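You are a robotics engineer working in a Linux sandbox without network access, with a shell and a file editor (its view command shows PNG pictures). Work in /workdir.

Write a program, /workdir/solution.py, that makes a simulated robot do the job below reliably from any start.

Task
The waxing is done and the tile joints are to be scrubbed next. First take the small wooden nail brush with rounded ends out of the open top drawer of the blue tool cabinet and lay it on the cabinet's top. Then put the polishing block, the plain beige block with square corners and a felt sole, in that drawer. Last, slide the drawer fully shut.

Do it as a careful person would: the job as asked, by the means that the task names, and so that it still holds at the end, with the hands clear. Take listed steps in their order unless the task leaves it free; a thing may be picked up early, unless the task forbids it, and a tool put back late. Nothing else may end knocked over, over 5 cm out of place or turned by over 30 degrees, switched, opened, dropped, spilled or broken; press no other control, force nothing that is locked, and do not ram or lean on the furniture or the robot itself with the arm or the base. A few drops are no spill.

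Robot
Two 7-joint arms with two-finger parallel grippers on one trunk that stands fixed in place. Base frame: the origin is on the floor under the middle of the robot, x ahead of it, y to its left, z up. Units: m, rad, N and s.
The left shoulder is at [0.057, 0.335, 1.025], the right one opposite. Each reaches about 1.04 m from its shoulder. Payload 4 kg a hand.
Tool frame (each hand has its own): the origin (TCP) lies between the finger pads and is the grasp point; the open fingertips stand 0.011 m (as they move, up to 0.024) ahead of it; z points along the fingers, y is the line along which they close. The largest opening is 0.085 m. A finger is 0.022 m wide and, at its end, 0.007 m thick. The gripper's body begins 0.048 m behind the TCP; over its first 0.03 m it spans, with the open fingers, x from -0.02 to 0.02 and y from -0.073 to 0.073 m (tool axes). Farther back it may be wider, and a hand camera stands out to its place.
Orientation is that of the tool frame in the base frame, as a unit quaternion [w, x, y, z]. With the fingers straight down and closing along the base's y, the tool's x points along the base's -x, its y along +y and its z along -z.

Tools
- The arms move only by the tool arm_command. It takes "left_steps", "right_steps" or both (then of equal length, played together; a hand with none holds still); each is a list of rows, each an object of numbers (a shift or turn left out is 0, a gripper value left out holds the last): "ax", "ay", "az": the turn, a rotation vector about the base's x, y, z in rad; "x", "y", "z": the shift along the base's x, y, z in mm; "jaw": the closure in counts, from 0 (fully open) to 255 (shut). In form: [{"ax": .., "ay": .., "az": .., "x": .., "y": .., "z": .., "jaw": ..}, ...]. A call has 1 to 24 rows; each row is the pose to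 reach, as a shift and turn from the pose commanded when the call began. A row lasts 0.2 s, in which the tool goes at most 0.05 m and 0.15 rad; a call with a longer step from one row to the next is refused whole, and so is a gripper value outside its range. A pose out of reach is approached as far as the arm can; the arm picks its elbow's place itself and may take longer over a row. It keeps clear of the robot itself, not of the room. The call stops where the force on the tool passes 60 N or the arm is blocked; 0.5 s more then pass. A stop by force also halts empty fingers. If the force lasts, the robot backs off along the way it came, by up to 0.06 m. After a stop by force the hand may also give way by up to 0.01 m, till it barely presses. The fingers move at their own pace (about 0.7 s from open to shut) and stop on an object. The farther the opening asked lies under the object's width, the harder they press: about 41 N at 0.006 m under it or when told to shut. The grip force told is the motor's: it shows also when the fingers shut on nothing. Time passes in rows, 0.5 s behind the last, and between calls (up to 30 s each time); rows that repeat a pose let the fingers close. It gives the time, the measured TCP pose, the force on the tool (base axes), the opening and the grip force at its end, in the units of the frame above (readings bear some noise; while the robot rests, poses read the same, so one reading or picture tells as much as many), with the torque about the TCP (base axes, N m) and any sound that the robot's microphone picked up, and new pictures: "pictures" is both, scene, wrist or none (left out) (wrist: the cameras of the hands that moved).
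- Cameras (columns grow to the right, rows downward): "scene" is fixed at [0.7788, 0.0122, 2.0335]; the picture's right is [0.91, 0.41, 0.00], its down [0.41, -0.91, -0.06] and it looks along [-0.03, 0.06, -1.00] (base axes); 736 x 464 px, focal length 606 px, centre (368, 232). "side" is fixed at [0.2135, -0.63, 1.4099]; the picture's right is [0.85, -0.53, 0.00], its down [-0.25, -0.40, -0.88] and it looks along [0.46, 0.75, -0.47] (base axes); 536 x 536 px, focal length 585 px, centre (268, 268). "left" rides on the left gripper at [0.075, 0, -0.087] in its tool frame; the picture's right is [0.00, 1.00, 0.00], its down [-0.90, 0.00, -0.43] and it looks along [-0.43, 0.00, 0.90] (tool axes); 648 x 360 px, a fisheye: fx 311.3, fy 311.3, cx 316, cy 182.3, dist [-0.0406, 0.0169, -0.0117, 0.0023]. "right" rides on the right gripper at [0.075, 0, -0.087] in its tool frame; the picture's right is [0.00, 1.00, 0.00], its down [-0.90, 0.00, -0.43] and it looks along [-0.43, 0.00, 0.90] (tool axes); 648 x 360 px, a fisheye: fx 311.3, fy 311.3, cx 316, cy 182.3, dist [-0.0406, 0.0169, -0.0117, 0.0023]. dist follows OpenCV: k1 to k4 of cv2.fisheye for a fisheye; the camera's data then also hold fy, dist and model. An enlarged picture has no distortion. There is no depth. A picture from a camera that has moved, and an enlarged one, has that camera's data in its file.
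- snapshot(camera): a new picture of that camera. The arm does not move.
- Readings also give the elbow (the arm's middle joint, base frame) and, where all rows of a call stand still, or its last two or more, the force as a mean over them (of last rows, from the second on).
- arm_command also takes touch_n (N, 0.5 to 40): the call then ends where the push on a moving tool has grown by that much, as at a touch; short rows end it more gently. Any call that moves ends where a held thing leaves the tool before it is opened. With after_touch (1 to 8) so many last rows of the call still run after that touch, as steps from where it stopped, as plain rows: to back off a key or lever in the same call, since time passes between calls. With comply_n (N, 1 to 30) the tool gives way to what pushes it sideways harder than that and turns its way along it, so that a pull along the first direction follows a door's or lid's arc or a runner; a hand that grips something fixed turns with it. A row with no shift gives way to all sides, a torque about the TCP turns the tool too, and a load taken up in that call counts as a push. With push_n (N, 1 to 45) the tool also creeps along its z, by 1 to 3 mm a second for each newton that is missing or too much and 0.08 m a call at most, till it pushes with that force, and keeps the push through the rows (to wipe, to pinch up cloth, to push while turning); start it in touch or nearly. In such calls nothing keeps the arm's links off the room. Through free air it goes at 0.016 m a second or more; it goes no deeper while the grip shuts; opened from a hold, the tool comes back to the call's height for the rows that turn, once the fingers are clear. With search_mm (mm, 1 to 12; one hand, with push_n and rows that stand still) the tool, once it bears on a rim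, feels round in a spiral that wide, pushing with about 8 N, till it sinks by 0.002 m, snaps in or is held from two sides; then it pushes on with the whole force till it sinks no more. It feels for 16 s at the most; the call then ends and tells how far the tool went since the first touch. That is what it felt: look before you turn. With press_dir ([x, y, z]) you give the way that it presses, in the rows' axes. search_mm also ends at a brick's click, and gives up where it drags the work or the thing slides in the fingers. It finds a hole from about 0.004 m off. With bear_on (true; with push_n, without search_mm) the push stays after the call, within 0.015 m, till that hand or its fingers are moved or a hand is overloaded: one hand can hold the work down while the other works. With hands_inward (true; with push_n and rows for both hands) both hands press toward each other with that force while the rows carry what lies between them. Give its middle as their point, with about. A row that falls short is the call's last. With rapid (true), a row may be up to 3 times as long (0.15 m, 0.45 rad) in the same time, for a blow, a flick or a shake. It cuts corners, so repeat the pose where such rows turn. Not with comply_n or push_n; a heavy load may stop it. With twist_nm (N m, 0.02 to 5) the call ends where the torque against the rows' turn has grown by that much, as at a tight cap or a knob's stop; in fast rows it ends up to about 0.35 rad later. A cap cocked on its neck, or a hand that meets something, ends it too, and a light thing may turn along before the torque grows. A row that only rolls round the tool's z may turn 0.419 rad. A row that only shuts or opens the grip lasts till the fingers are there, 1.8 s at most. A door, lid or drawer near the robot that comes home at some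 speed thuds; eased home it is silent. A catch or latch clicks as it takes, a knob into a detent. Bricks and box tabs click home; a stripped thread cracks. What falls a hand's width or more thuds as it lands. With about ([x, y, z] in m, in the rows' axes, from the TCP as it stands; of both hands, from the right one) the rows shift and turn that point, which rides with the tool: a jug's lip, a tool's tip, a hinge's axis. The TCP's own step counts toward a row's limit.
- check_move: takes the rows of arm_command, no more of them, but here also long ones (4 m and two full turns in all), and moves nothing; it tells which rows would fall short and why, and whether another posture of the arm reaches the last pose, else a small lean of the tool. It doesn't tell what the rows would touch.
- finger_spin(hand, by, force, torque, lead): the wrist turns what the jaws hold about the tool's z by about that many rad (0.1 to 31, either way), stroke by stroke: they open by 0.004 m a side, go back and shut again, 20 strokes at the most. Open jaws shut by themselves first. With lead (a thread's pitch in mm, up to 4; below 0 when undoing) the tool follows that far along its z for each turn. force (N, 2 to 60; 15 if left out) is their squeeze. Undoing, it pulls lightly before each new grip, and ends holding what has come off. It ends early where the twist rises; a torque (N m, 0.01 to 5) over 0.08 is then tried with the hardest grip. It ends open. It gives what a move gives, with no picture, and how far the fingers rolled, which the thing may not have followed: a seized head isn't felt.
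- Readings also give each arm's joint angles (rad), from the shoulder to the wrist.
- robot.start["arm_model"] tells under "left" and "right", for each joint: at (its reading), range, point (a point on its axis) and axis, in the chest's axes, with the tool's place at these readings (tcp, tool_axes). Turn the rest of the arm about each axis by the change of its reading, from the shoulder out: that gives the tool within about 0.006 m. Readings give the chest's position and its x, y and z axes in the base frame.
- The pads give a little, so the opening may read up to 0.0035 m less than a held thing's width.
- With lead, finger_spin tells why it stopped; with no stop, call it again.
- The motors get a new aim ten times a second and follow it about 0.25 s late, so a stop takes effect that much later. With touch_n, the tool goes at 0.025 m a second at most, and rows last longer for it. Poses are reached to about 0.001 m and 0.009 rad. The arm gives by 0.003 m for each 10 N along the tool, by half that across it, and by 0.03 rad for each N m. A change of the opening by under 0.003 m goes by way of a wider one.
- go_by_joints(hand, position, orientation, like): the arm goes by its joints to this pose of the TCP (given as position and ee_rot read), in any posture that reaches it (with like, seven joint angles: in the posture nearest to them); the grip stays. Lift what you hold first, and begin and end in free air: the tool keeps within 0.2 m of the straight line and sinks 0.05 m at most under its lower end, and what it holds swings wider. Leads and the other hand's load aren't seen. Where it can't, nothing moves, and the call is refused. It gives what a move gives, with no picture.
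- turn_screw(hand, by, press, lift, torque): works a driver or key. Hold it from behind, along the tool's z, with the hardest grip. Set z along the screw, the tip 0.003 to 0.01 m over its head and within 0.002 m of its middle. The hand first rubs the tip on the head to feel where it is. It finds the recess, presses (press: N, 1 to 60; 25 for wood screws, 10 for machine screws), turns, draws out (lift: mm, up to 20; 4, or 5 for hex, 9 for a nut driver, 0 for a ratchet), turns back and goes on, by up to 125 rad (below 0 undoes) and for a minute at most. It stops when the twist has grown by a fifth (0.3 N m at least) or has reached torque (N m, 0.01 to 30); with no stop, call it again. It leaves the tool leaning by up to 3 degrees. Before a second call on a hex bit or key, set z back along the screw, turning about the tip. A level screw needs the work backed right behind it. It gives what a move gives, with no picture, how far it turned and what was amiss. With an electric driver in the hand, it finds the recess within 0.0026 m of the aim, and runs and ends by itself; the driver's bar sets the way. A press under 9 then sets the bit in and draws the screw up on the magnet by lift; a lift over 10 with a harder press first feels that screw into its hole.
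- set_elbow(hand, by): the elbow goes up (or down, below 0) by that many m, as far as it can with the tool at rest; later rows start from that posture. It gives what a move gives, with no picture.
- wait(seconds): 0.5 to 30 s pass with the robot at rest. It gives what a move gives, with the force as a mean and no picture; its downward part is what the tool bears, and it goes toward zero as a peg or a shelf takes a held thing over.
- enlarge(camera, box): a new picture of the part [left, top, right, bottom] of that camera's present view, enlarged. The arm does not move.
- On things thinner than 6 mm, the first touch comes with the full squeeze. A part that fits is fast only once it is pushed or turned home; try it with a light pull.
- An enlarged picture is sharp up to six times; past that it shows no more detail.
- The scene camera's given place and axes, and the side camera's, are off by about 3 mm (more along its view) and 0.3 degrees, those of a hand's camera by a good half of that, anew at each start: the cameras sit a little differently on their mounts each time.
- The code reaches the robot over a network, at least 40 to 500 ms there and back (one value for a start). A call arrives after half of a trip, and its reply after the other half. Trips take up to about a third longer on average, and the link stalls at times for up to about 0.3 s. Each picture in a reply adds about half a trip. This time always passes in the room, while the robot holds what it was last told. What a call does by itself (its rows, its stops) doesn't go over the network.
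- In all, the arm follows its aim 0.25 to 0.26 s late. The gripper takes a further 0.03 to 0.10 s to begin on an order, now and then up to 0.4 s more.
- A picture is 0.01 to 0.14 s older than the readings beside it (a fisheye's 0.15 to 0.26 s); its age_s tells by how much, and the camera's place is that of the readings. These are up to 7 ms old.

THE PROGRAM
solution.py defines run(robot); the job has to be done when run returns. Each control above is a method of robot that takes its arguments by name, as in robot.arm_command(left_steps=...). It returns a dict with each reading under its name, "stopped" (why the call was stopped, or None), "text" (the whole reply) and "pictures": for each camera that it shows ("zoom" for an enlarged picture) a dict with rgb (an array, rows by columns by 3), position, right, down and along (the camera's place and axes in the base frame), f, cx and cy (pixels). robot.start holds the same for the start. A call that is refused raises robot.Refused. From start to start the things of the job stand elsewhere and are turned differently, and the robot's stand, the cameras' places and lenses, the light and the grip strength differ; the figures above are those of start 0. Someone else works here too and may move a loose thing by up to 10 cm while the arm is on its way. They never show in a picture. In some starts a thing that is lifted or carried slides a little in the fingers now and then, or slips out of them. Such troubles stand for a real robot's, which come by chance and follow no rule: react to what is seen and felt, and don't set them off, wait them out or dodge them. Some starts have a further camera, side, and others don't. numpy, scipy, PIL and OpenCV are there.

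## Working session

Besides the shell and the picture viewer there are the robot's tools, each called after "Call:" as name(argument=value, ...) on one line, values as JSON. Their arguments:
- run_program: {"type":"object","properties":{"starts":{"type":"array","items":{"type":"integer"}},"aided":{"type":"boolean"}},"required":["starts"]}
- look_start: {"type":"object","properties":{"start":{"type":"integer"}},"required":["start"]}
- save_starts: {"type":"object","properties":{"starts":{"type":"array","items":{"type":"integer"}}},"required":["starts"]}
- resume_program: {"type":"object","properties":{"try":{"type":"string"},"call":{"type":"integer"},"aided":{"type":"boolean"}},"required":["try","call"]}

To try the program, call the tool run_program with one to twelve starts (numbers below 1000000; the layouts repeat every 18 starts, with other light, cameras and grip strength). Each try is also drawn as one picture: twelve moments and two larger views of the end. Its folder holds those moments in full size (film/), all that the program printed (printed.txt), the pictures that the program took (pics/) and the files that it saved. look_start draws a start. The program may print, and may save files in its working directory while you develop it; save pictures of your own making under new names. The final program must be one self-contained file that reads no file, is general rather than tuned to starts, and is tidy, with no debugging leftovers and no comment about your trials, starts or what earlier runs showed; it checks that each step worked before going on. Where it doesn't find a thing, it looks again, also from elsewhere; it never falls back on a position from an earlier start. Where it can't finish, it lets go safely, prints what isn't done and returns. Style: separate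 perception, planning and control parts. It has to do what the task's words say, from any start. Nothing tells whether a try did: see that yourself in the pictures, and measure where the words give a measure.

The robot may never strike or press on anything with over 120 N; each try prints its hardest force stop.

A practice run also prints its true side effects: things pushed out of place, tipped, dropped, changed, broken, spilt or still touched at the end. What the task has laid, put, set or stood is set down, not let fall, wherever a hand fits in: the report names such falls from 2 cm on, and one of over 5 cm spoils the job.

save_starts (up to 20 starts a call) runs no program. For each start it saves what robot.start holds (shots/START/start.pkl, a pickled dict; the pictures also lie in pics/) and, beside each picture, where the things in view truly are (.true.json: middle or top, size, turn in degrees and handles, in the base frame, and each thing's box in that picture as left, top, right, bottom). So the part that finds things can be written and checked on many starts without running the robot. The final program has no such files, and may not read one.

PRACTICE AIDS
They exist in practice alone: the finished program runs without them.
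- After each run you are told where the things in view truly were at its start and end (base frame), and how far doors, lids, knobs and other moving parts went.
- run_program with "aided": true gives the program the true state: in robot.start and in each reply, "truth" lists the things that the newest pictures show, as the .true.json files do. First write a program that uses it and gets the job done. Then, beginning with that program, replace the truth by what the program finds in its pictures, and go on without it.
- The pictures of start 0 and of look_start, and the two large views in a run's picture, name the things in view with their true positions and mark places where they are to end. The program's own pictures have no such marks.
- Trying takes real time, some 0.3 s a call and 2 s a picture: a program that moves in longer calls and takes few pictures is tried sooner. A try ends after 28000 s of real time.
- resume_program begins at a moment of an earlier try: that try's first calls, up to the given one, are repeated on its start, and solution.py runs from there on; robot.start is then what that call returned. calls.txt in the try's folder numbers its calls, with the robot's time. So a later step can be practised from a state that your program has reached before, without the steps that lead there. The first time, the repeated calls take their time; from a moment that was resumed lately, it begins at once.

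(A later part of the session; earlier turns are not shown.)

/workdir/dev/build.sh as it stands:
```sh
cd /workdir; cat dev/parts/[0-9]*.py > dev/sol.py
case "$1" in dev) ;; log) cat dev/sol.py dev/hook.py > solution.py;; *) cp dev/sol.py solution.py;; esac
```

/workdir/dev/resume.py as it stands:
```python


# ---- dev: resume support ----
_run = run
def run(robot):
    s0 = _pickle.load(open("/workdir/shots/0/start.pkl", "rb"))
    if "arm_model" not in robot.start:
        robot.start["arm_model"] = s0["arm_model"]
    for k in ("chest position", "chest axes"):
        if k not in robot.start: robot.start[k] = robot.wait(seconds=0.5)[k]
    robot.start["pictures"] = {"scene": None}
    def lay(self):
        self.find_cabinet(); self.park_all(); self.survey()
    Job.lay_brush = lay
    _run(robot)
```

```bash
cd /workdir; sed -n 1,360p dev/parts/4_planning.py
```

```text
# ======================================================================================
# Planning
# ======================================================================================

SUPPORTS = ("mat", "floor")
SWIVELS = np.array([0.0, -0.35, 0.35, -0.7, 0.7, -1.05, 1.05])
TIP_GAP = 0.0045
LIFT = 0.036
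SHOVE = 0.018
UP = np.array([0, 0, 1, 0, 0, 0])


def clearance(centres, radii, boxes, enough=0.08):
    """The least gap between each set of balls (n, m, 3) and the boxes.

    Heights are known better than places, so a gap to the mat or the drawer's floor counts fourfold.
    """
    room = np.full(len(centres), enough)
    middle = centres.mean(1)
    spread = (np.linalg.norm(centres - middle[:, None], axis=2) + radii).max(1)
    for box in boxes:
        close = box.distance(middle) - spread - box.margin < enough
        if close.any():
            gap = (box.distance(centres[close]) - radii).min(1) - box.margin
            room[close] = np.minimum(room[close], gap * (4 if box.name in SUPPORTS else 1))
    return room


def tool_clearance(balls, poses, boxes):
    """The least gap between the boxes and balls that ride on the tool, for poses (..., 6)."""
    flat = np.reshape(poses, (-1, 6))
    return clearance(placed(balls, flat[:, :3], tool_axes(flat)), balls[:, 3], boxes).reshape(np.shape(poses)[:-1])


def crowding(room, least, ample):
    """A cost that grows from 0 with ample room to 1 with the least, and is endless below that."""
    return np.where(room < least, np.inf, ramp(room, ample, least) ** 2)


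def clear_of_trunk(cabinet):
    """Whether the drawer's front keeps its distance from the robot's stand."""
    front = cabinet.to_base(lattice([PULL_U - cabinet.out], np.linspace(-PANEL_V, PANEL_V, 30), [0.89]))
    return clearance(front[None], np.zeros(len(front)), TRUNK)[0] > 0.015


def along_path(corners, step=0.015, turn=0.08):
    """Poses along the straight legs between the corners, a step or a turn apart at most."""
    poses = [np.asarray(corners[0], float)]
    for start, end in zip(corners[:-1], corners[1:]):
        change = np.asarray(end) - start
        count = int(np.ceil(max(np.linalg.norm(change[:3]) / step, np.linalg.norm(change[3:]) / turn, 1e-6)))
        poses += list(np.linspace(start, end, count + 1)[1:])
    return np.array(poses)


@dataclass(frozen=True)
class Hold:
    """How a thing sits in the fingers.

    With the tool at this tilt it has this rest, and its middle is so far ahead of the TCP and below it.
    """
    rest: Rest
    tilt: float
    ahead: float
    below: float
    opening: float

    @property
    def name(self):
        return self.rest.name

    @property
    def width(self):
        return self.rest.size[1]

    @property
    def lift(self):
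        """The shift that takes the open fingers up from round the thing."""
        return max(LIFT, self.rest.size[2] / 2 - self.below + 0.031) * UP

    def balls(self):
        half = np.array(self.rest.size) / 2 - 0.004
        points = lattice(np.linspace(-1, 1, 5), (-1, 0, 1), (-1, 1)) * half + [self.ahead, 0, -self.below]
        return np.column_stack([points @ tool_axes([0, 0, 0, 0, self.tilt, 0]), np.full(len(points), 0.004)])

    def hand(self):
        """The balls of the hand, both open and closed on the thing."""
        return np.unique(np.vstack([hand_balls(self.opening), hand_balls(self.width)]), axis=0)

    def poses(self, feet, yaws):
        """The tool's poses with the thing standing at these places."""
        points = feet - self.ahead * unit(yaws) + [0, 0, self.rest.size[2] / 2 + self.below]
        return np.column_stack([points, yaws, np.full(len(yaws), self.tilt), np.zeros(len(yaws))])

    def thing(self, pose, z):
        """The thing as it lies when the tool has set it down at this pose."""
        x, y, _ = pose[:3] + self.ahead * unit(pose[3])
        return Thing(self.rest, x, y, z, pose[3])


@dataclass(frozen=True)
class Motion:
    """A hand's way through the corners of a path, and the posture that it starts in."""
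    hand: str
    posture: np.ndarray
    path: np.ndarray
    cost: float


@dataclass(frozen=True)
class Pick:
    """The way in to a thing, ending in the grasp, the way up from there, and the way on to where it is set down."""
    thing: Thing
    hold: Hold
    approach: Motion
    lift: np.ndarray
    carry: np.ndarray
    cost: float


@dataclass(frozen=True)
class Grasps:
    """Many ways to take a thing and set it down in one rest.

    For each the tool's pose in the grasp and just over it, the hold's figures, and a cost.
    """
    rest: Rest
    poses: np.ndarray
    nears: np.ndarray
    figures: np.ndarray
    cost: np.ndarray


def lowest(opening, axes):
    """The height over the TCP of the hand's lowest point on each finger's side, for tool axes (n, 3, 3)."""
    balls = hand_balls(opening)
    heights = placed(balls, np.zeros(3), axes)[..., 2] - balls[:, 3]
    return np.stack([heights[:, side * balls[:, 1] >= 0].min(1) for side in (-1, 1)])


def grasps_across(thing, boxes):
    """Ways to take a thing across its width, with the tool headed about along it.

    The jaws may be somewhat askew or rolled, as they turn the thing square when they close.
    """
    length, width, height = thing.rest.size
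    skew, tilt, roll, shift, extra = lattice(
        np.radians([0, -10, 10, -20, 20, -30, 30]), np.radians(np.arange(-52.5, 61, 7.5)),
        np.radians([0, -9, 9, -18, 18]), np.array([0, 0.14, 0.26, 0.37]) * length, (0, height / 3)).T
    axis, turns = unit(thing.yaw), np.column_stack([thing.yaw + skew, tilt, roll])
    axes = tool_axes(np.column_stack([np.zeros((len(tilt), 3)), turns]))
    tips, found = lowest(width, axes), []
    for opening in np.minimum(OPEN, width + np.array([0.016, 0.025, 0.035])):
        rise = TIP_GAP + extra - np.minimum(tips, lowest(opening, axes)).min(0)
        overlap = height - rise - tips.max(0)
        ahead, below = 0.008 * np.sin(tilt) + np.where(tilt < 0, -shift, shift), (rise - height / 2) / np.cos(roll)
        beside = (below * np.sin(roll))[:, None] * unit(turns[:, 0] + np.pi / 2)
        grasp = np.column_stack([thing.foot - ahead[:, None] * axis - beside + rise[:, None] * UP[:3], turns])
        cost = (0.5 * (skew / 0.52) ** 2 + 1.2 * (roll / 0.31) ** 2 + 0.6 * (shift / 0.024) ** 2
                + 0.4 * ramp(np.abs(tilt), 0.4, 1.05) ** 2 + 0.1 * (tilt < 0) + crowding(overlap, 0.008, 0.026)
                + crowding(length / 2 - shift - np.abs(np.tan(skew)) * width / 2, 0.003, 0.006)
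                + crowding(tool_clearance(hand_balls(opening), grasp, [thing.box()]), 0.004, 0.012))
        keep = np.flatnonzero(np.isfinite(cost))
        both = np.unique(np.vstack([hand_balls(opening), hand_balls(width)]), axis=0)
        room = tool_clearance(both, grasp[keep], boxes)
        keep, room = keep[room > 0.003], room[room > 0.003]
        for slant in (0, 1):
            lift = np.maximum(LIFT, height + 0.002 - extra[keep]) + 0.01 * np.abs(roll[keep])
            near = grasp[keep] + lift[:, None] * UP
            near[:, :3] -= slant * np.clip(LIFT * np.tan(tilt[keep]), -0.02, 0.02)[:, None] * axis
            least = np.minimum(room, tool_clearance(both, np.stack([near, (near + grasp[keep]) / 2]), boxes).min(0))
            found.append((grasp[keep], near, np.column_stack([tilt, ahead, below, np.full(len(tilt), opening)])[keep],
                          cost[keep] + 2 * crowding(least, 0.003, 0.016)))
    return Grasps(thing.rest, *(np.concatenate(part) for part in zip(*found)))


def tipping(grasps, sign):
    """The same grasps for setting the thing down with the tool tilted a quarter turn up or down."""
    rest, (tilt, ahead, below, opening) = grasps.rest.rotated("y", -90 * sign), grasps.figures.T
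    tilt, ahead, below = tilt + sign * np.pi / 2, sign * below, -sign * ahead
    axes = tool_axes(tilt[:, None] * [0, 0, 0, 0, 1, 0])
    gap = rest.size[2] / 2 + below + np.minimum(lowest(rest.size[1], axes), lowest(OPEN, axes)).min(0)
    cost = crowding(gap, 0.002, 0.005) + crowding(-np.abs(tilt), -1.06, -0.6) + 0.6 * (ahead / 0.024) ** 2
    return replace(grasps, rest=rest, figures=np.column_stack([tilt, ahead, below, opening]), cost=grasps.cost + cost)


def grasp_options(thing, boxes, righting):
    """The grasps from each end of a thing; for righting it, those that tip it toward upright."""
    faced = [replace(thing, rest=thing.rest.rotated("z", -end), yaw=thing.yaw + np.radians(end))
             for end in (0, 90, 180, 270)]
    options = [grasps_across(each, boxes) for each in faced if each.rest.size[1] < OPEN - 0.02]
    if righting:
        options = [tipping(each, sign) for each in options for sign in (-1, 1) if len(each.cost)]
        options = [each for each in options if each.rest.tips_needed < thing.rest.tips_needed]
    return options


def shoves(thing, boxes):
    """Level pushes on a thing's edge that leave it clear of the boxes.

    For each the point that is pushed, the direction, and the thing after each further SHOVE.
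    """
    length, width, height = thing.rest.size
    edges = [((share * length, side * width / 2, 0), -side * np.pi / 2)
             for side in (-1, 1) for share in (-0.36, 0, 0.36)]
    edges += [((length / 2, 0, 0), np.pi), ((-length / 2, 0, 0), 0.0)]
    body = lattice(np.linspace(-0.5, 0.5, 7), (-0.5, 0, 0.5), (0.3, 0.9)) * [length - 0.003, width - 0.003, height]
    boxes = [box for box in boxes if box.name not in SUPPORTS]

    def room(foot, yaw):
        return clearance((foot + turned(body, yaw))[None], np.zeros(len(body)), boxes)[0]

    least = min(0.004, room(thing.foot, thing.yaw) - 0.002)
    for (point, inward), slant in itertools.product(edges, (0, -0.55, 0.55)):
        heading, foot, yaw, results = thing.yaw + inward + slant, thing.foot, thing.yaw, []
        step = unit(heading) * SHOVE / 4
        for count in range(1, 13):
            lever = turned(point, yaw)
            spin = np.cross(lever, step)[2] / (lever @ lever + 0.07 * (length ** 2 + width ** 2))
            foot, yaw = foot + step - np.cross([0, 0, spin], lever), yaw + spin
            if room(foot, yaw) < least or abs(wrap(heading - yaw - inward)) > 0.9:
                break
            if count % 4 == 0:
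                results.append(replace(thing, x=foot[0], y=foot[1], yaw=yaw))
        if results:
            yield thing.foot + turned(point, thing.yaw), heading, results


class Planner:
    """Finds motions of one arm while the other stands still, shunning those that have failed."""

    def __init__(self, hand, arms, joints, scene, failed=()):
        self.hand, self.arm, self.joints, self.scene = hand, arms[hand], np.array(joints[hand]), scene
        other, = (name for name in HANDS if name != hand)
        self.robot = TRUNK + [Box("arm", x, y, 0.0, (r, r), (z - r, z + r), r, 0.01)
                              for x, y, z, r in arms[other].hull(joints[other])]
        self.failed = [motion.path[-1] for motion in failed if motion.hand == hand]
        self.random = np.random.default_rng(0)
        self.spots = {}

    # ---- postures ----

    def unwound(self, poses):
        """Poses with yaws counted from straight out of the shoulder, as the wrist can't turn through the back."""
        poses = np.array(poses, float)
        outward = self.arm.bearing(poses)
        poses[..., 3] = outward + wrap(poses[..., 3] - outward)
        return poses

    def reach_cost(self, poses):
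        return crowding(ARM_REACH - self.arm.stretch(poses), 0.0, 0.04)

    def retry_cost(self, poses):
        """For poses (n, 6), a cost for each failed motion that was to end about there."""
        return sum(1.5 * (np.abs(self.unwound(poses) - end) @ [8, 8, 8, 1, 0.5, 1] < 0.5) for end in self.failed)

    def posture_cost(self, joints, boxes):
        """For postures (n, 7), how near they are to the joints' limits and how near the links are to the boxes."""
        links = self.arm.link_balls(self.arm.forward(joints)[2])
        room = np.minimum(clearance(links, self.arm.radii, boxes),
                          clearance(links[:, 4:], self.arm.radii[4:], self.robot))
        return crowding(self.arm.slack(joints), 0.06, 0.3) + crowding(room, 0.015, 0.06)

    def postures(self, poses):
        """Postures (n, swivels, 7) for the poses; what is out of reach gives the posture of all zeros."""
        poses = np.repeat(np.reshape(poses, (-1, 6)), len(SWIVELS), 0)
        joints, miss = self.arm.solve(poses[:, :3], tool_axes(poses), np.resize(SWIVELS, len(poses)))
        return np.where(miss[:, None] < 0.001, joints, 0.0).reshape(-1, len(SWIVELS), 7)

    def follow_cost(self, starts, corners, boxes):
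        """For each starting posture, the worst cost on the way through the corners."""
        poses = along_path(corners, 0.03, 0.15)
        joints, passed, miss = starts, [starts], np.zeros(len(starts))
        for position, axes in zip(poses[:, :3], tool_axes(poses)):
            joints, error = self.arm.follow(joints, position, axes, 3)
            passed.append(joints)
            miss = np.maximum(miss, error)
        jump = np.abs(np.diff(passed, axis=0)).max((0, 2))
        cost = self.posture_cost(np.concatenate(passed), boxes).reshape(len(passed), -1).max(0)
        return cost + crowding(-jump, -0.6, -0.3) + np.where(miss < 0.001, 0, np.inf)

    def motion(self, corners, boxes):
        """The best posture to start in for a way through the corners."""
        starts = self.postures(corners[0])[0]
        cost = (self.follow_cost(starts, corners, boxes) + 0.15 * np.abs(SWIVELS)
                + 0.02 * np.abs(starts - self.joints).max(1))
        return Motion(self.hand, starts[cost.argmin()], np.array(corners), cost.min())

    # ---- through free air, by the joints ----

    def arm_clearance(self, joints):
        """The least gap between the whole arm and everything else, its own upper arm included."""
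        tcp, axes, points, _ = self.arm.forward(joints)
        balls, links, radii = hand_balls(OPEN), self.arm.link_balls(points), self.arm.radii
        hand = placed(balls, tcp, axes)
        boxes = [replace(box, name="") for box in self.scene.boxes()]
        own = np.linalg.norm(hand[:, :, None] - links[:, None, :8], axis=3) - balls[:, 3:] - radii[:8]
        return np.min([clearance(hand, balls[:, 3], boxes + self.robot), clearance(links, radii, boxes),
                       clearance(links[:, 4:], radii[4:], self.robot), own.min((1, 2))], 0)

    def transit(self, goal):
        """Postures to pass on a clear way to the goal, which is the last of them, or None."""
        ends = self.arm_clearance(np.array([self.joints, goal]))
        shares = np.linspace(0, 1, 13)[:, None]
        needed = np.minimum(0.03, np.minimum(ends[0] + 0.1 * shares, ends[1] + 0.1 * (2 - shares)) - 0.004)
        needed = np.concatenate([needed, np.minimum(0.03, ends[1] + 0.1 * (1 - shares) - 0.004)])[:, 0]
        for scatter, count in ((0.0, 1), (0.25, 60), (0.5, 120), (0.9, 200)):
            vias = (self.joints + goal) / 2 + scatter * self.random.normal(size=(count, 7))
            vias = vias[self.arm.slack(vias) > min(0.05, self.arm.slack((self.joints + goal) / 2) - 0.01)][:, None]
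            ways = np.concatenate([self.joints + shares * (vias - self.joints), vias + shares * (goal - vias)], 1)
            spare = (self.arm_clearance(ways.reshape(-1, 7)).reshape(-1, len(needed)) - needed).min(1)
            length = np.linalg.norm(np.diff(ways, axis=1), axis=2).sum(1)
            if (spare >= 0).any():
                via = vias[np.where(spare >= 0, length, np.inf).argmin(), 0]
                return [via, goal] if scatter else [goal]
        return None

    def parking(self, camera):
        """Folded postures, the best first, that keep the arm off the work and out of the camera's sight of it."""
        cabinet = self.scene.cabinet
        heading, upper, rise = lattice(np.arange(-2.4, 2.41, 0.2), (-0.4, -0.05), (0.0, 0.55)).T
        elbow, zero = np.pi / 2 - rise - upper, np.zeros(len(upper))
        joints = np.column_stack([self.arm.signs[0] * heading, upper, zero, elbow, zero,
                                  np.minimum(np.pi - upper - elbow, 1.85), zero])
        tcp, axes, points, _ = self.arm.forward(joints)
        marks = np.concatenate([points[:, 3:], tcp[:, None]], 1)
        work = cabinet.box("work", (PULL_U - cabinet.out - 0.1, BODY_U), (-BODY_V, BODY_V), (MAT_Z - 0.02, MAT_Z))
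        shadows = marks + (marks - camera) * (marks[..., 2:] - MAT_Z) / (camera[2] - marks[..., 2:])
        own_side = (marks[..., 1] * np.sign(self.arm.shoulder[1])).min(1)
        cost = (3 * crowding(self.arm_clearance(joints), 0.035, 0.08) + ramp(own_side, 0.33, 0.1)
                + ramp(work.level_distance(marks).min(1), 0.25, -0.1) ** 2 * 2
                + ramp(work.level_distance(shadows).min(1), 0.08, -0.1) + ramp(-marks[..., 0].min(1), 0.0, 0.3)
                + 0.1 * np.abs(joints - self.joints)[:, :6].max(1))
        return joints[[k for k in np.argsort(cost)[:8] if np.isfinite(cost[k])]]

    def best_stroke(self, paths, extra_costs, balls, boxes):
        """The best motion among paths of the tool that are given whole."""
        best = Motion(self.hand, self.joints, None, np.inf)
        for path, extra in zip(paths, extra_costs):
            path = np.array(path)
            path[:, 3] = self.unwound(path[0])[3]
            room = tool_clearance(balls, along_path(path), boxes + self.robot).min()
            cost = extra + crowding(room, 0.008, 0.03) + self.reach_cost(path).max()
            if cost < best.cost:
                motion = self.motion(path, self.scene.boxes())
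                cost += motion.cost + crowding(self.arm_clearance(motion.posture[None])[0], 0.02, 0.05)
                if cost < best.cost:
                    best = replace(motion, cost=cost)
        return best

    # ---- looking and moving the drawer ----

    def lookout(self, u, v, z, tilt):
        """The motion to about this place over the drawer, from where the hand camera looks toward the cabinet."""
        cabinet, offsets = self.scene.cabinet, lattice((0, -0.05), (0, -0.08, 0.08), (0, 0.06), (0, -0.4, 0.4))
        paths = [[[*cabinet.to_base([u + du, v + dv, z + dz]), cabinet.yaw + turn - 1.5 * (v + dv), tilt, 0]]
                 for du, dv, dz, turn in offsets]
        return self.best_stroke(paths, np.abs(offsets) @ [3, 3, 3, 1], hand_balls(OPEN), self.scene.boxes())

    def push(self):
```

```bash
cd /workdir; sed -n 361,700p dev/parts/4_planning.py; cat dev/parts/5_control.py; cat dev/hook.py; cat dev/brief.sh
```

```text
        """The motion that pushes the drawer home with shut fingers: down before the pull, and along u."""
        cabinet, tip, paths, costs = self.scene.cabinet, fingertip(0.0), [], []
        for v, tilt in lattice((0, -0.08, 0.08, -0.16, 0.16, -0.23, 0.23), np.radians([25, 40, 12])):
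            ahead, below = tip * np.sin(tilt) + 0.011 * np.cos(tilt), tip * np.cos(tilt) - 0.011 * np.sin(tilt)
            shut = np.array([PULL_U - ahead, v, np.mean(PULL_Z) + below - 0.002])
            points = shut - [[cabinet.out + 0.03, 0, -0.09], [cabinet.out + 0.03, 0, 0], [0, 0, 0]]
            paths.append([[*point, cabinet.yaw, tilt, 0] for point in cabinet.to_base(points)])
            costs.append(3 * abs(v) + abs(tilt - np.radians(25)))
        boxes = cabinet.body() + cabinet.neighbours() + self.scene.loose()
        return self.best_stroke(paths, costs, hand_balls(0.0), [box for box in boxes if box.z[1] > PANEL_Z])

    def pull(self, out):
        """The motion that draws the drawer this far out with shut fingers hooked behind its front."""
        cabinet, paths, costs = self.scene.cabinet, [], []
        for v in (0, -0.08, 0.08, -0.16, 0.16, -0.23, 0.23):
            start, end, z = INSIDE_U - cabinet.out + 0.03, INSIDE_U - out + 0.011, PANEL_Z - 0.002
            points = [(start, v, z + 0.1), (start, v, z), (end, v, z)]
            paths.append([[*point, cabinet.yaw, 0, 0] for point in cabinet.to_base(points)])
            costs.append(3 * abs(v))
        return self.best_stroke(paths, costs, hand_balls(0.0),
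                                cabinet.body() + cabinet.neighbours() + self.scene.loose())

    # ---- carrying and setting down ----

    def route(self, start, end, hold, boxes):
        """Two corners between two poses that carry a held thing clear of the boxes, and the cost.

        Where it can be had, there is room for the thing even if it hangs lower in the fingers than it should.
        """
        corners = np.array([start, start, end, end])
        corners[1:3, 2] = max(start[2], end[2]) + 0.016
        for corner in corners[1:3]:
            for _ in range(12):
                if self.arm.stretch(corner) > ARM_REACH - 0.012:
                    corner[:3] -= 0.005 * unit(self.arm.bearing(corner))
        shares = np.concatenate([np.linspace(0, 1, 8), 1 + np.linspace(0, 1, 18)[1:], 2 + np.linspace(0, 1, 8)[1:]])
        blend = np.maximum(0, 1 - np.abs(shares[:, None] - np.arange(4)))
        hand, held, boxes = hold.hand(), hold.balls(), boxes + self.robot
        sagging = held + [0, 0, 0.02, 0]
        best, best_cost = corners, np.inf
        for scatter, count in ((0.0, 1), (0.03, 40), (0.03, 40), (0.015, 30)):
            tries = np.tile(best, (count, 1, 1))
            tries[:, 1:3, :3] += scatter * self.random.normal(size=(count, 2, 3))
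            tries[:, 1:3, 2] = np.maximum(tries[:, 1:3, 2], [start[2], end[2]])
            poses = blend @ tries
            rooms = np.stack([tool_clearance(hand, poses, boxes), tool_clearance(held, poses, boxes) + 0.004,
                              np.maximum(tool_clearance(sagging, poses, boxes) + 0.014, 0.008),
                              0.4 * (ARM_REACH - self.arm.stretch(poses)) + 0.003]).min(0)
            tight = np.maximum(0, 0.02 - rooms) / 0.017
            cost = (tight ** 2).max(1) + (tight ** 2).mean(1) + 100 * (tight.max(1) > 1)
            cost += 0.5 * np.linalg.norm(np.diff(tries[..., :3], axis=1), axis=2).sum(1) + 2 * tries[:, 1:3, 2].max(1)
            cost -= 2 * corners[1, 2]
            if cost.min() < best_cost:
                best, best_cost, worst = tries[cost.argmin()], cost.min(), tight[cost.argmin()]
            if worst.max() < max(0.25, worst[[0, -1]].max() + 0.02) and worst.max() <= 1:
                break
        return best[1:3], best_cost if best_cost < 100 else np.inf

    def places(self, hold, z, keep_free):
        """Poses at which the hand can set a held thing down on the top or in the drawer, and costs, the best first."""
        lying = (z, *np.round([*hold.rest.size, *hold.rest.up], 3))
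        key = (lying, *np.round([hold.tilt, hold.ahead, hold.below, hold.opening], 2))
        if lying not in self.spots:
            self.spots[lying] = self.free_spots(hold.rest, z, keep_free)
        if key not in self.spots:
            feet, yaws, cost = self.spots[lying]
            poses = hold.poses(feet, yaws)
            cost = cost + self.reach_cost(poses + hold.lift)
            order = np.argsort(cost)[:min(400, np.isfinite(cost).sum())]
            room = tool_clearance(hold.hand(), poses[order], self.scene.boxes(hold.name) + self.robot)
            cost = cost[order] + 2 * crowding(room, 0.006, 0.017)
            ranks = np.argsort(cost)[:np.isfinite(cost).sum()]
            self.spots[key] = feet[order[ranks]], yaws[order[ranks]], cost[ranks]
        feet, yaws, cost = self.spots[key]
        return hold.poses(feet, yaws), cost

    def free_spots(self, rest, z, keep_free):
        """Places and turns at which a thing has room round it, with costs."""
        cabinet = self.scene.cabinet
        near, far = (-0.195, 0.1) if z > LINTEL_Z else (INSIDE_U - cabinet.out + 0.03, -0.25)
        u, v, turn = lattice(np.arange(near, far, 0.012), np.arange(-0.3, 0.301, 0.015),
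                             np.radians([0, -20, 20, -45, 45, -75, 75, -115, 115, -150, 150])).T
        feet = cabinet.to_base(np.column_stack([u, v, np.full(len(u), z)]))
        yaws = self.arm.bearing(feet) + turn
        edge = lattice(np.linspace(-0.5, 0.5, 5), (-0.5, 0.5), [0]) * rest.size
        outline = cabinet.to_local(feet[:, None] + turned(edge[None], yaws[:, None]))
        cells = tuple(np.clip(np.round((outline[..., k] - grid[0]) / CELL).astype(int), 0, len(grid) - 1)
                      for k, grid in enumerate((GRID_U, GRID_V)))
        room, kept = (room_map[cells].min(1) for room_map in self.room_maps(rest.name, z, keep_free))
        cost = 2 * crowding(room, 0.007, 0.035) + 3 * ramp(kept, 0.03, 0.0) + 0.15 * np.abs(turn)
        feet, yaws, cost = (each[np.isfinite(cost)] for each in (feet, yaws, cost))
        if rest.tips_needed and len(cost):
            cost += self.righting_cost(rest, feet, yaws)
        return feet, yaws, cost

    def righting_cost(self, rest, feet, yaws):
        """How awkward it is to go on righting a block from these places.

        The next grasp slants in along it, or from over its wooden back if it stands on end.
        """
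        headings = yaws + (np.arctan2(-rest.up[1], -rest.up[0]) if rest.tips_needed == 1 else 0.0)
        poses = np.column_stack([feet + 0.65 * rest.size[2] * UP[:3], headings, np.tile([0.8, 0.0], (len(feet), 1))])
        boxes = replace(self.scene, things={}).boxes()
        joints, miss = self.arm.solve(poses[:, :3], tool_axes(poses), np.zeros(len(poses)))
        cost = (self.posture_cost(joints, boxes) + self.reach_cost(poses) + np.where(miss < 0.001, 0, np.inf)
                + crowding(tool_clearance(hand_balls(OPEN)[::3], poses, boxes + self.robot), 0.002, 0.02))
        return np.minimum(cost, 3.0)

    def room_maps(self, name, z, keep_free):
        """On the cabinet's grid, the distance to the nearest edge or thing, and to the room to be kept free."""
        cabinet = self.scene.cabinet
        cells = grid_cells(cabinet, z)
        inside = region(cabinet, z, 0.0) & ((z > LINTEL_Z) | (GRID_U[:, None] < -BODY_U + 0.01))
        room = cv2.distanceTransform(inside.astype(np.uint8), cv2.DIST_L2, 5) * CELL + 0.003 * inside
        for box in self.scene.loose(name):
            if (box.z[0] > LINTEL_Z) == (z > LINTEL_Z):
                room = np.minimum(room, box.level_distance(cells) - box.margin)
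        kept = np.where(inside & self.scene.odd, 0, 1).astype(np.uint8)
        for *centre, radius in keep_free:
            u, v, _ = cabinet.to_local(centre)
            cv2.circle(kept, (round((v - GRID_V[0]) / CELL), round((u - GRID_U[0]) / CELL)), round(radius / CELL), 0, -1)
        return room, cv2.distanceTransform(kept, cv2.DIST_L2, 5) * CELL

    def carries(self, hold, start, z, keep_free, count):
        """A few different paths, with their costs, from the start to setting the held thing down."""
        poses, cost = self.places(hold, z, keep_free)
        cost = cost + 0.8 * np.linalg.norm(poses[:, :2] - start[:2], axis=1) + 0.1 * np.abs(poses[:, 3] - start[3])
        for _ in range(count):
            if not np.isfinite(cost).any():
                return
            place, own = poses[cost.argmin()], cost.min()
            cost = np.where(np.abs(poses - place) @ [10, 10, 0, 1, 0, 0] < 0.9, np.inf, cost)
            above = place + hold.lift
            vias, way = self.route(start, above, hold, self.scene.boxes(hold.name))
            if np.isfinite(way):
                yield np.array([start, *vias, above, place]), own + way

    def carry(self, hold, start, z, keep_free):
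        """The best motion from the present posture to setting the held thing down."""
        best = Motion(self.hand, self.joints, None, np.inf)
        for path, cost in self.carries(hold, self.unwound(start), z, keep_free, 6):
            cost += self.follow_cost(self.joints[None], path, self.scene.boxes(hold.name))[0]
            if cost < best.cost:
                best = Motion(self.hand, self.joints, path, cost)
        return best

    # ---- picking ----

    def way_out(self, pose, opening):
        """A pose in free air behind or over the given one, in a list that is empty if there is none."""
        back = np.append(-tool_axes(pose)[:, 2], np.zeros(3))
        poses = np.array([pose + a * back + b * UP for a, b in
                          ((0.05, 0.02), (0.09, 0.0), (0.02, 0.06), (0.1, 0.04), (0.16, 0.02), (0.16, 0.08), (0, 0.16))])
        boxes = [replace(box, name="") for box in self.scene.boxes()] + self.robot
        way = tool_clearance(hand_balls(opening), np.linspace(pose, poses, 8)[1:], boxes).min(0)
        cost = (crowding(tool_clearance(hand_balls(OPEN), poses, boxes), 0.025, 0.05) + crowding(way, 0.004, 0.02)
                + 0.3 * self.reach_cost(poses) + 0.05 * np.arange(len(poses)))
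        return [poses[cost.argmin()]] if np.isfinite(cost.min()) else []

    def still_clear(self, hold, path):
        """Whether a carry that was planned earlier is still free, and its place too."""
        boxes, poses = self.scene.boxes(hold.name), along_path(path)
        return (tool_clearance(hold.hand(), poses, boxes).min() > 0.001
                and tool_clearance(hold.balls(), poses, [box for box in boxes if box.name not in SUPPORTS]).min() > -0.002)

    def adjusted(self, pick, thing):
        """The pick moved along with a new measure of its thing, or None if it has to be planned anew."""
        old = pick.thing
        turn = wrap(thing.yaw - old.yaw, np.pi)
        alike = turned(thing.rest.up, thing.yaw) @ turned(old.rest.up, old.yaw) > 0.9 or thing.name == BRUSH
        if (not alike or thing.rest.size != old.rest.size
                or np.linalg.norm(thing.foot - old.foot) > 0.012 or abs(turn) > 0.14):
            return None
        path, lift = pick.approach.path.copy(), pick.lift.copy()
        for poses in (path[2:], lift):
            poses[:, :3] = turned(poses[:, :3] - old.foot, turn) + thing.foot
            poses[:, 3] += turn
        room = tool_clearance(pick.hold.hand(), along_path(path), self.scene.boxes(thing.name)).min()
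        if room < 0.0005 or self.arm.stretch(path).max() > ARM_REACH + 0.004:
            return None
        return replace(pick, thing=thing, approach=replace(pick.approach, path=path), lift=lift,
                       carry=np.vstack([lift[-1], pick.carry[1:]]))

    def lift(self, hold, grasp, near, boxes):
        """The corners and the cost of the way up with a thing: straight, or first sideways from under an overhang."""
        slides = lattice((0.025, 0.045, 0.065), np.arange(12) * np.pi / 6)
        lows = grasp + 0.004 * UP + np.pad(slides[:, :1] * unit(slides[:, 1]), ((0, 0), (0, 3)))
        walls = [box for box in boxes if box.name not in SUPPORTS]
        for ways, extra in ((np.array([[(grasp + near) / 2, near]]), 0.0),
                            (np.stack([lows, lows + (near[2] - grasp[2]) * UP], 1), 0.5 + 10 * slides[:, 0])):
            poses = np.concatenate([np.linspace(grasp, ways[:, 0], 5), np.linspace(ways[:, 0], ways[:, 1], 4)[1:]])
            thing, hand = (tool_clearance(balls, poses, walls) for balls in (hold.balls(), hand_balls(hold.width)))
            cost = (extra + crowding(thing[2:].min(0) - np.minimum(thing[0], 0.0), -0.002, 0.008)
                    + crowding(hand.min(0), 0.002, 0.006) + np.where(self.reach_cost(ways).max(1) > 1, np.inf, 0))
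            if np.isfinite(cost.min()):
                break
        return ways[cost.argmin(), 0 if len(ways) > 1 else 1:], cost.min()

    def pick(self, thing, options, z, keep_free, bound):
        """The best way to take a thing and set it down at the height z, or None if none costs less than the bound."""
        grasps, nears = self.unwound(options.poses), self.unwound(options.nears)
        nears[:, 3] = grasps[:, 3]
        cost = options.cost + np.maximum(self.reach_cost(grasps), self.reach_cost(nears)) + self.retry_cost(grasps)
        order = np.argsort(cost)[:(cost + 0.5 < bound).sum()]
        _, firsts = np.unique(np.round(grasps[order, 3:], 2), axis=0, return_index=True)
        order = order[np.sort(firsts)][:150]
        if not len(order):
            return None
        boxes = self.scene.boxes(thing.name)
        holds = [Hold(options.rest, *options.figures[k]) for k in order]
        ease = self.posture_cost(self.postures(grasps[order]).reshape(-1, 7), boxes).reshape(len(order), -1).min(1)
        room = np.array([self.places(hold, z, keep_free)[1].min(initial=np.inf) if np.isfinite(each) else np.inf
                         for hold, each in zip(holds, ease)])
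        least, best = cost[order] + ease + room, None
        for rank in np.argsort(least)[:30]:
            if least[rank] + 0.5 >= bound:
                break
            k, hold = order[rank], holds[rank]
            lift, total = self.lift(hold, grasps[k], nears[k], boxes)
            total += cost[k]
            if total + room[rank] >= bound:
                continue
            for path, way in self.carries(hold, lift[-1], z, keep_free, 2):
                via = path[1] if len(lift) == 1 else nears[k]
                standoff = self.way_out(via, hold.opening)
                if not standoff or total + way >= bound:
                    continue
                approach = [*standoff, via, nears[k], grasps[k]]
                motion = self.motion([*approach, *lift, *path[1:]], boxes)
                if total + way + motion.cost < bound:
                    bound = total + way + motion.cost
                    best = Pick(thing, hold, replace(motion, path=np.array(approach)), lift, path, bound)
                    break
        return best

    def nudge(self, thing, point, heading, length):
        """The motion that pushes a point of a thing's edge that far with the shut fingers."""
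        balls, boxes = hand_balls(0.0), self.scene.boxes(thing.name)
        turn, tilt = lattice(np.radians([0, -25, 25, -50, 50, -85, 85, -125, 125]), np.radians([0, 20, 40, 50, 60])).T
        poses = np.column_stack([np.zeros((len(turn), 3)), self.arm.bearing(point) + turn, tilt, np.zeros(len(turn))])
        axes, forward = tool_axes(poses), np.append(unit(heading), np.zeros(3))
        poses[:, :3] = point - (fingertip(0.0) - 0.003) * axes[..., 2] * [1, 1, 0]
        poses[:, 2] += 0.005 - (placed(balls, np.zeros(3), axes)[..., 2] - balls[:, 3]).min(1)
        starts = poses - np.arange(0.012, 0.031, 0.003)[:, None, None] * forward
        gaps = tool_clearance(balls, starts, [thing.box()])
        first = (gaps > 0.006).argmax(0), np.arange(len(poses))
        start, gap = starts[first], gaps[first]
        over, end = start + (thing.rest.size[2] + 0.012) * UP, start + (gap + length)[:, None] * forward
        paths = np.stack([over, start, end], 1)
        way = np.concatenate([np.linspace(over, start, 4), np.linspace(start, end, 4)])
        cost = (2 * crowding(tool_clearance(balls, way, boxes + self.robot).min(0), 0.003, 0.016)
                + self.reach_cost(paths).max(1) + 0.3 * np.abs(turn) + np.where(gap > 0.006, 0, np.inf)
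                + 3 * self.retry_cost(end))
        for k in np.argsort(cost)[:4]:
            standoff = self.way_out(over[k], 0.0) if np.isfinite(cost[k]) else []
            if standoff:
                motion = self.motion([*standoff, *paths[k]], boxes)
                if np.isfinite(motion.cost):
                    return replace(motion, cost=motion.cost + cost[k])
        return Motion(self.hand, self.joints, None, np.inf)


def rough_costs(planners, thing, righting):
    """For each hand and set of grasps, the least that a pick can cost, the cheapest first."""
    found = [((options.cost + planner.reach_cost(options.poses)).min(initial=np.inf), planner, options)
             for options in grasp_options(thing, planners[0].scene.boxes(thing.name), righting)
             for planner in planners if len(options.cost)]
    return sorted((each for each in found if np.isfinite(each[0])), key=lambda each: each[0])


def plan_pick(planners, thing, z, righting=False, keep_free=()):
    """The best way for either hand to take a thing and set it down at the height z, or None."""
    best = None
    for _, planner, options in rough_costs(planners, thing, righting):
        best = planner.pick(thing, options, z, keep_free, best.cost if best else np.inf) or best
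    return best


def plan_nudge(planners, thing, z, bound):
    """The motion of the best push after which a thing's pick costs less than the bound, or None."""
    boxes, found = planners[0].scene.boxes(thing.name), []
    for point, heading, results in shoves(thing, boxes):
        for count, result in enumerate(results, 1):
            motion = min((planner.nudge(thing, point, heading, count * SHOVE) for planner in planners),
                         key=lambda each: each.cost)
            if not np.isfinite(motion.cost):
                break
            ease = min((cost for cost, _, _ in rough_costs(planners, result, False)), default=np.inf)
            found.append((ease + 0.5 * motion.cost + 0.1 * count, motion, result))
    best = None
    for rough, motion, result in sorted(found, key=lambda each: each[0])[:6]:
        pick = plan_pick(planners, result, z) if rough < bound else None
        if pick and pick.cost + 0.5 * motion.cost < bound:
            best, bound = motion, pick.cost + 0.5 * motion.cost
    return best


def swept_low(pick):
    """The balls of the hand and the thing that pass low over the top during a pick."""
    poses = along_path([pick.approach.path[-1], *pick.lift, *pick.carry[1:3]], 0.02)
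    balls = np.vstack([pick.hold.hand(), pick.hold.balls()])
    centres = placed(balls, poses[:, :3], tool_axes(poses)).reshape(-1, 3)
    balls = np.column_stack([centres, np.resize(balls[:, 3], len(centres))])
    return balls[balls[:, 2] - balls[:, 3] < MAT_Z + 0.048]


# ======================================================================================
# Control
# ======================================================================================

JAW_OPENINGS, JAW_COUNTS = (0.0, 0.002, 0.0382, 0.0526, 0.0853), (255, 240, 140, 100, 0)
ROW_KEYS = ("x", "y", "z", "ax", "ay", "az")


class Trouble(Exception):
    """A step that can't be finished."""


class Driver:
    """Moves the arms and the fingers, takes pictures, and keeps the newest readings."""

    def __init__(self, robot):
        self.robot, self.reading = robot, robot.start
        self.arms = {hand: Arm(robot.start["arm_model"][hand], robot.start["chest position"],
                               robot.start["chest axes"]) for hand in HANDS}

    def joints(self, hand):
        return np.array(self.reading[f"{hand}_joint angles"], float)

    def opening(self, hand):
        return self.reading[f"{hand}_opening"]

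    def frame(self, hand):
        w, x, y, z = self.reading[f"{hand}_ee_rot"]
        return np.array(self.reading[f"{hand}_position"], float), Rotation.from_quat([x, y, z, w])

    def pose(self, hand):
        position, rotation = self.frame(hand)
        return pose_of(position, rotation.as_matrix())

    def balls(self):
        return np.vstack([self.arms[hand].balls(self.joints(hand), self.opening(hand)) for hand in HANDS])

    def picture(self, camera):
        """A picture; a hand camera's lags behind its place, so the arm comes to rest first."""
        if camera in HANDS:
            self.reading = self.robot.wait(seconds=0.5)
        return self.robot.snapshot(camera=camera)["pictures"][camera]

    def jaws(self, hand, opening):
        counts = round(float(np.interp(opening, JAW_OPENINGS, JAW_COUNTS)))
        self.reading = self.robot.arm_command(**{f"{hand}_steps": [{"jaw": counts}]})
        return self.opening(hand)

    def play(self, hand, poses, **options):
        """Pass through poses, one in a row. Tells whether the last one was reached with no stop."""
        for first in range(0, len(poses), 24):
            part = poses[first:first + 24]
            position, rotation = self.frame(hand)
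            turns = (Rotation.from_matrix(tool_axes(part)) * rotation.inv()).as_rotvec()
            rows = np.column_stack([1000 * (part[:, :3] - position), turns]).tolist()
            self.reading = self.robot.arm_command(**{f"{hand}_steps": [dict(zip(ROW_KEYS, row)) for row in rows]},
                                                  **options)
            position, rotation = self.frame(hand)
            askew = (Rotation.from_matrix(tool_axes(part[-1])) * rotation.inv()).magnitude()
            if self.reading["stopped"] or np.linalg.norm(position - part[-1, :3]) > 0.005 or askew > 0.06:
                return False
        return True

    def move(self, hand, corners, step=0.025, **options):
        """Go along straight legs, coming to rest at each corner. Tells whether the end was reached."""
        last = self.pose(hand)
        last[3] = corners[0][3] + wrap(last[3] - corners[0][3])
        for corner in corners:
            if np.abs(corner - last) @ [1, 1, 1, 0.05, 0.05, 0.05] > 0.0015:
                if not self.play(hand, along_path([last, corner], step, 3.5 * step)[1:], **options):
                    return False
                last = corner
        return True

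    def feel(self, hand, goal, force, fine=0.02):
        """Go slowly toward a pose, more slowly over the last stretch. Tells whether a touch ended the move."""
        start = self.pose(hand)
        start[3] = goal[3] + wrap(start[3] - goal[3])
        share = min(1.0, fine / max(np.linalg.norm(goal[:3] - start[:3]), 1e-6))
        slow = goal + share * (start - goal)
        poses = np.vstack([along_path([start, slow], 0.005)[1:], along_path([slow, goal], 0.002)[1:]])
        self.play(hand, poses, touch_n=force)
        return bool(self.reading["stopped"])

    def travel(self, hand, postures):
        """Go by the joints through postures, in stages short enough to keep to the planned way."""
        arm = self.arms[hand]
        for goal in postures:
            start = self.joints(hand)
            count = int(np.ceil(max(np.abs(goal - start)[:6].max() / 0.7, abs(goal - start)[6] / 2.0)))
            for stage in np.linspace(start, goal, count + 1)[1:]:
                (position,), (axes,), _, _ = arm.forward(stage[None])
                x, y, z, w = Rotation.from_matrix(axes).as_quat().tolist()
                try:
                    self.reading = self.robot.go_by_joints(hand=hand, position=position.tolist(),
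                                                           orientation=[w, x, y, z], like=stage.tolist())
                except self.robot.Refused:
                    return False
                points = arm.forward(np.array([self.joints(hand), stage]))[2]
                if (self.reading["stopped"] or np.linalg.norm(points[0] - points[1], axis=1).max() > 0.06
                        or np.abs(self.joints(hand) - stage)[3:].max() > 0.6):
                    return False
        return True




# ---- dev logging (not in the final file) ----
import time as _time, pickle as _pickle
np.set_printoptions(precision=3, suppress=True, linewidth=200)
_S = {"truth": {}, "n": 0}
import builtins as _b
def print(*a):
    if str(a[0]).startswith(("Not fin", "The ")): _b.print(*a)
    with open("log.txt", "a") as f: _b.print(*a, file=f)
def _ri(t): return int(np.argmin([abs(r.up[2]-t.rest.up[2])+abs(r.size[2]-t.rest.size[2])*50 for r in RESTS[t.name]]))
def _loc(job, t):
    return f"{t.name[0].upper()}{_ri(t)} {job.scene.cabinet.to_local(t.foot)} yaw{np.degrees(t.yaw):.1f} q{t.quality:.2f}" + _err(t)
def _err(t):
    g = _S["truth"].get({"nail brush": "nail brush"}.get(t.name, "felt polishing block"))
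    if not g: return ""
    return f" ERR({1000*(t.x-g['centre'][0]):.1f},{1000*(t.y-g['centre'][1]):.1f},{np.degrees(wrap(t.yaw-np.radians(g['yaw']),np.pi)):.1f})" + (f" z{g['centre'][2]} tilt{g.get('tilt')}" if g.get('tilt') else "")
def _desc(p):
    if p is None: return "NONE"
    g = p.approach.path[-1]; pl = p.carry[-1]
    return f"{p.approach.hand} c{p.cost:.1f} yaw{np.degrees(g[3]):.0f} sk{np.degrees(wrap(g[3]-p.thing.yaw,np.pi)):.0f} t{np.degrees(g[4]):.0f} r{np.degrees(g[5]):.0f} ah{p.hold.ahead*1000:.0f} z{(g[2]-p.thing.z)*1000:.0f} o{p.hold.opening*1000:.0f}{' SLIDE' * (len(p.lift) > 1)} -> {pl[:4]}"
def _wrap(cls, name, after):
    f = getattr(cls, name)
    def g(self, *a, **k):
        t = _time.process_time(); r = f(self, *a, **k); after(self, r, _time.process_time() - t, *a); return r
    setattr(cls, name, g)
def _t(job): return f"[{job.driver.reading['time_s']:.0f}]"
_wrap(Job, "update", lambda j, r, t, v: print(_t(j), f"look{_S['n']} {t:.1f}s", [_loc(j, j.scene.things[n]) for n in sorted(r)], {n: j.scene.cabinet.to_local([*p[:2], 0])[:2].round(3).tolist() + [round(float(np.degrees(wrap(p[2] - j.scene.cabinet.yaw))))] for n, p in j.scene.clutter.items() if _S.get(n) != p and not _S.update({n: p})}))
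_wrap(Job, "plan", lambda j, r, t, *a: print(_t(j), f"PLAN {t:.1f}s", _desc(r[0])))
_wrap(Job, "survey", lambda j, r, t: print(_t(j), "survey", j.scene.cabinet, {c: (round(1000 * (b.x - a.x), 1), round(1000 * (b.y - a.y), 1), round(1000 * h, 1)) for c, (b, h, a) in j.corrections.items()}))
for _n in ("approach", "grasp", "carry", "set_down", "pull_drawer", "make_room", "nudge", "shut_drawer"):
    _wrap(Job, _n, lambda j, r, t, *a, _n=_n: print(_t(j), _n, f"{t:.0f}s ->", _desc(r) if isinstance(r, Pick) else r))
_wrap(Job, "travel", lambda j, r, t, h, q: r or print(_t(j), "TRAVEL FAILED", h, q, j.driver.joints(h)))
_wrap(Driver, "jaws", lambda d, r, t, h, o: print(f"    jaws {h} {o:.3f} -> {r} F{d.reading[h+'_force']} grip {d.reading[h+'_grip_force']}"))
_wrap(Driver, "feel", lambda d, r, t, h, g, *a: print(f"    feel {r} miss {1000*(d.pose(h)[:3]-g[:3])} F{d.reading[h+'_force']} {(d.reading['stopped'] or '').replace('the force on the tool changed by as much as was asked','touch').split(';')[0]} open {d.opening(h)} {d.reading.get('heard') or ''}"))
_wrap(Driver, "play", lambda d, r, t, h, p: r or d.reading["stopped"] and "as much as was asked" in d.reading["stopped"] or print(f"    PLAY FAILED miss {1000*(d.pose(h)[:3]-p[-1,:3])} {d.reading['stopped']} open {d.opening(h)} F{d.reading[h+'_force']} q{d.joints(h)}", {k: v for k, v in d.reading.items() if "reach" in k or "short" in k}))
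_wrap(Driver, "travel", lambda d, r, t, h, w: (not r or np.abs(d.joints(h) - w[-1]).max() > .1) and print(f"    travel {r} {len(w)} off {d.joints(h)-w[-1]} {d.reading['stopped']}"))
_md = measure_drawer
def measure_drawer(c, v, least=0.0):
    r = _md(c, v, least)
    if least == 0: print("    drawer", r)
    return r
def _picture(self, camera):
    if camera in HANDS: self.reading = self.robot.wait(seconds=0.5)
    o = self.robot.snapshot(camera=camera); tr = o.get("truth") or []
    _S["truth"].update({t["name"]: t for t in (tr["things"] if isinstance(tr, dict) else tr)})
    return o["pictures"][camera]
Driver.picture = _picture
_view_init = View.__init__
def _vi(self, picture, robot_balls=()):
    _view_init(self, picture, robot_balls); self.raw = (picture, np.array(robot_balls))
View.__init__ = _vi
_upd = Job.update
def _update(self, views):
    sc = self.scene; _S["n"] += 1
    d = dict(cab=tuple(vars(sc.cabinet).values()), clutter=dict(sc.clutter), truth=dict(_S["truth"]), holding=[h.name for h in self.holding.values()],
             things={n: (_ri(t), t.x, t.y, t.z, t.yaw) for n, t in sc.things.items()}, turns={n: t.rest.turn.as_rotvec() for n, t in sc.things.items()}, reading={k: v for k, v in self.driver.reading.items() if k not in ("pictures", "arm_model")},
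             views=[({**v.raw[0], "rgb": cv2.imencode(".png", np.asarray(v.raw[0]["rgb"]))[1], "position": v.eye, "right": v.axes[0], "down": v.axes[1], "along": v.axes[2]}, v.raw[1]) for v in views])
    _pickle.dump(d, open(f"look{_S['n']:02d}.pkl", "wb"))
    return _upd(self, views)
Job.update = _update
for d in "$@"; do echo "== $d"; grep -h "PLAN\|make_room\|pull_\|nudge\|carry \|FAIL\|grasp .*False\|approach .*None\|Not fin\|set_down .*False" $d/log.txt | cut -c1-120; done
```

```bash
cd /workdir; sh dev/build.sh log; cat dev/resume.py >> solution.py; python -c "import ast;ast.parse(open('solution.py').read())"; cp -r dev/parts dev/parts_v4
```

```text
(no output)
```

Call:
resume_program(try="017_start205", call=96, aided=true)

```text
start 205: the program ran to its end; ended at 312 s after 59 calls; force stops 0; side effects: none; picture: runs/020_start205/film.png
truly, at the start (base frame, m): nail brush middle [0.694, -0.081, 0.869], turned -172.0 degrees; cabinet top top [0.968, 0.1, 0.96], turned -90.0 degrees; felt polishing block middle [0.832, -0.066, 0.976], turned 51.0 degrees; top cabinet drawer inside top [0.709, 0.1, 0.852], turned -90.0 degrees; top cabinet drawer middle [0.619, 0.1, 0.872], slid to 0.25 (shut 0.0, open 0.375)
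truly, at the end (base frame, m): nail brush middle [0.832, 0.042, 0.977], turned 159.0 degrees; cabinet top top [0.968, 0.1, 0.96], turned -90.0 degrees; felt polishing block middle [0.907, -0.076, 0.868], turned 25.0 degrees; top cabinet drawer middle [0.869, 0.1, 0.872], slid to -0.0 (shut 0.0, open 0.375)
truly, parts that move: top cabinet drawer slides from 0 (shut) to 375 (open) mm: 250 at the start, -0 to 250 on the way, -0 at the end; second cabinet drawer slides from 0 (shut) to 375 (open) mm: 0 at the start, 0 to 0 on the way, 0 at the end; third cabinet drawer slides from 0 (shut) to 375 (open) mm: 0 at the start, 0 to 0 on the way, 0 at the end; fourth cabinet drawer slides from 0 (shut) to 375 (open) mm: 0 at the start, 0 to 0 on the way, 0 at the end
```

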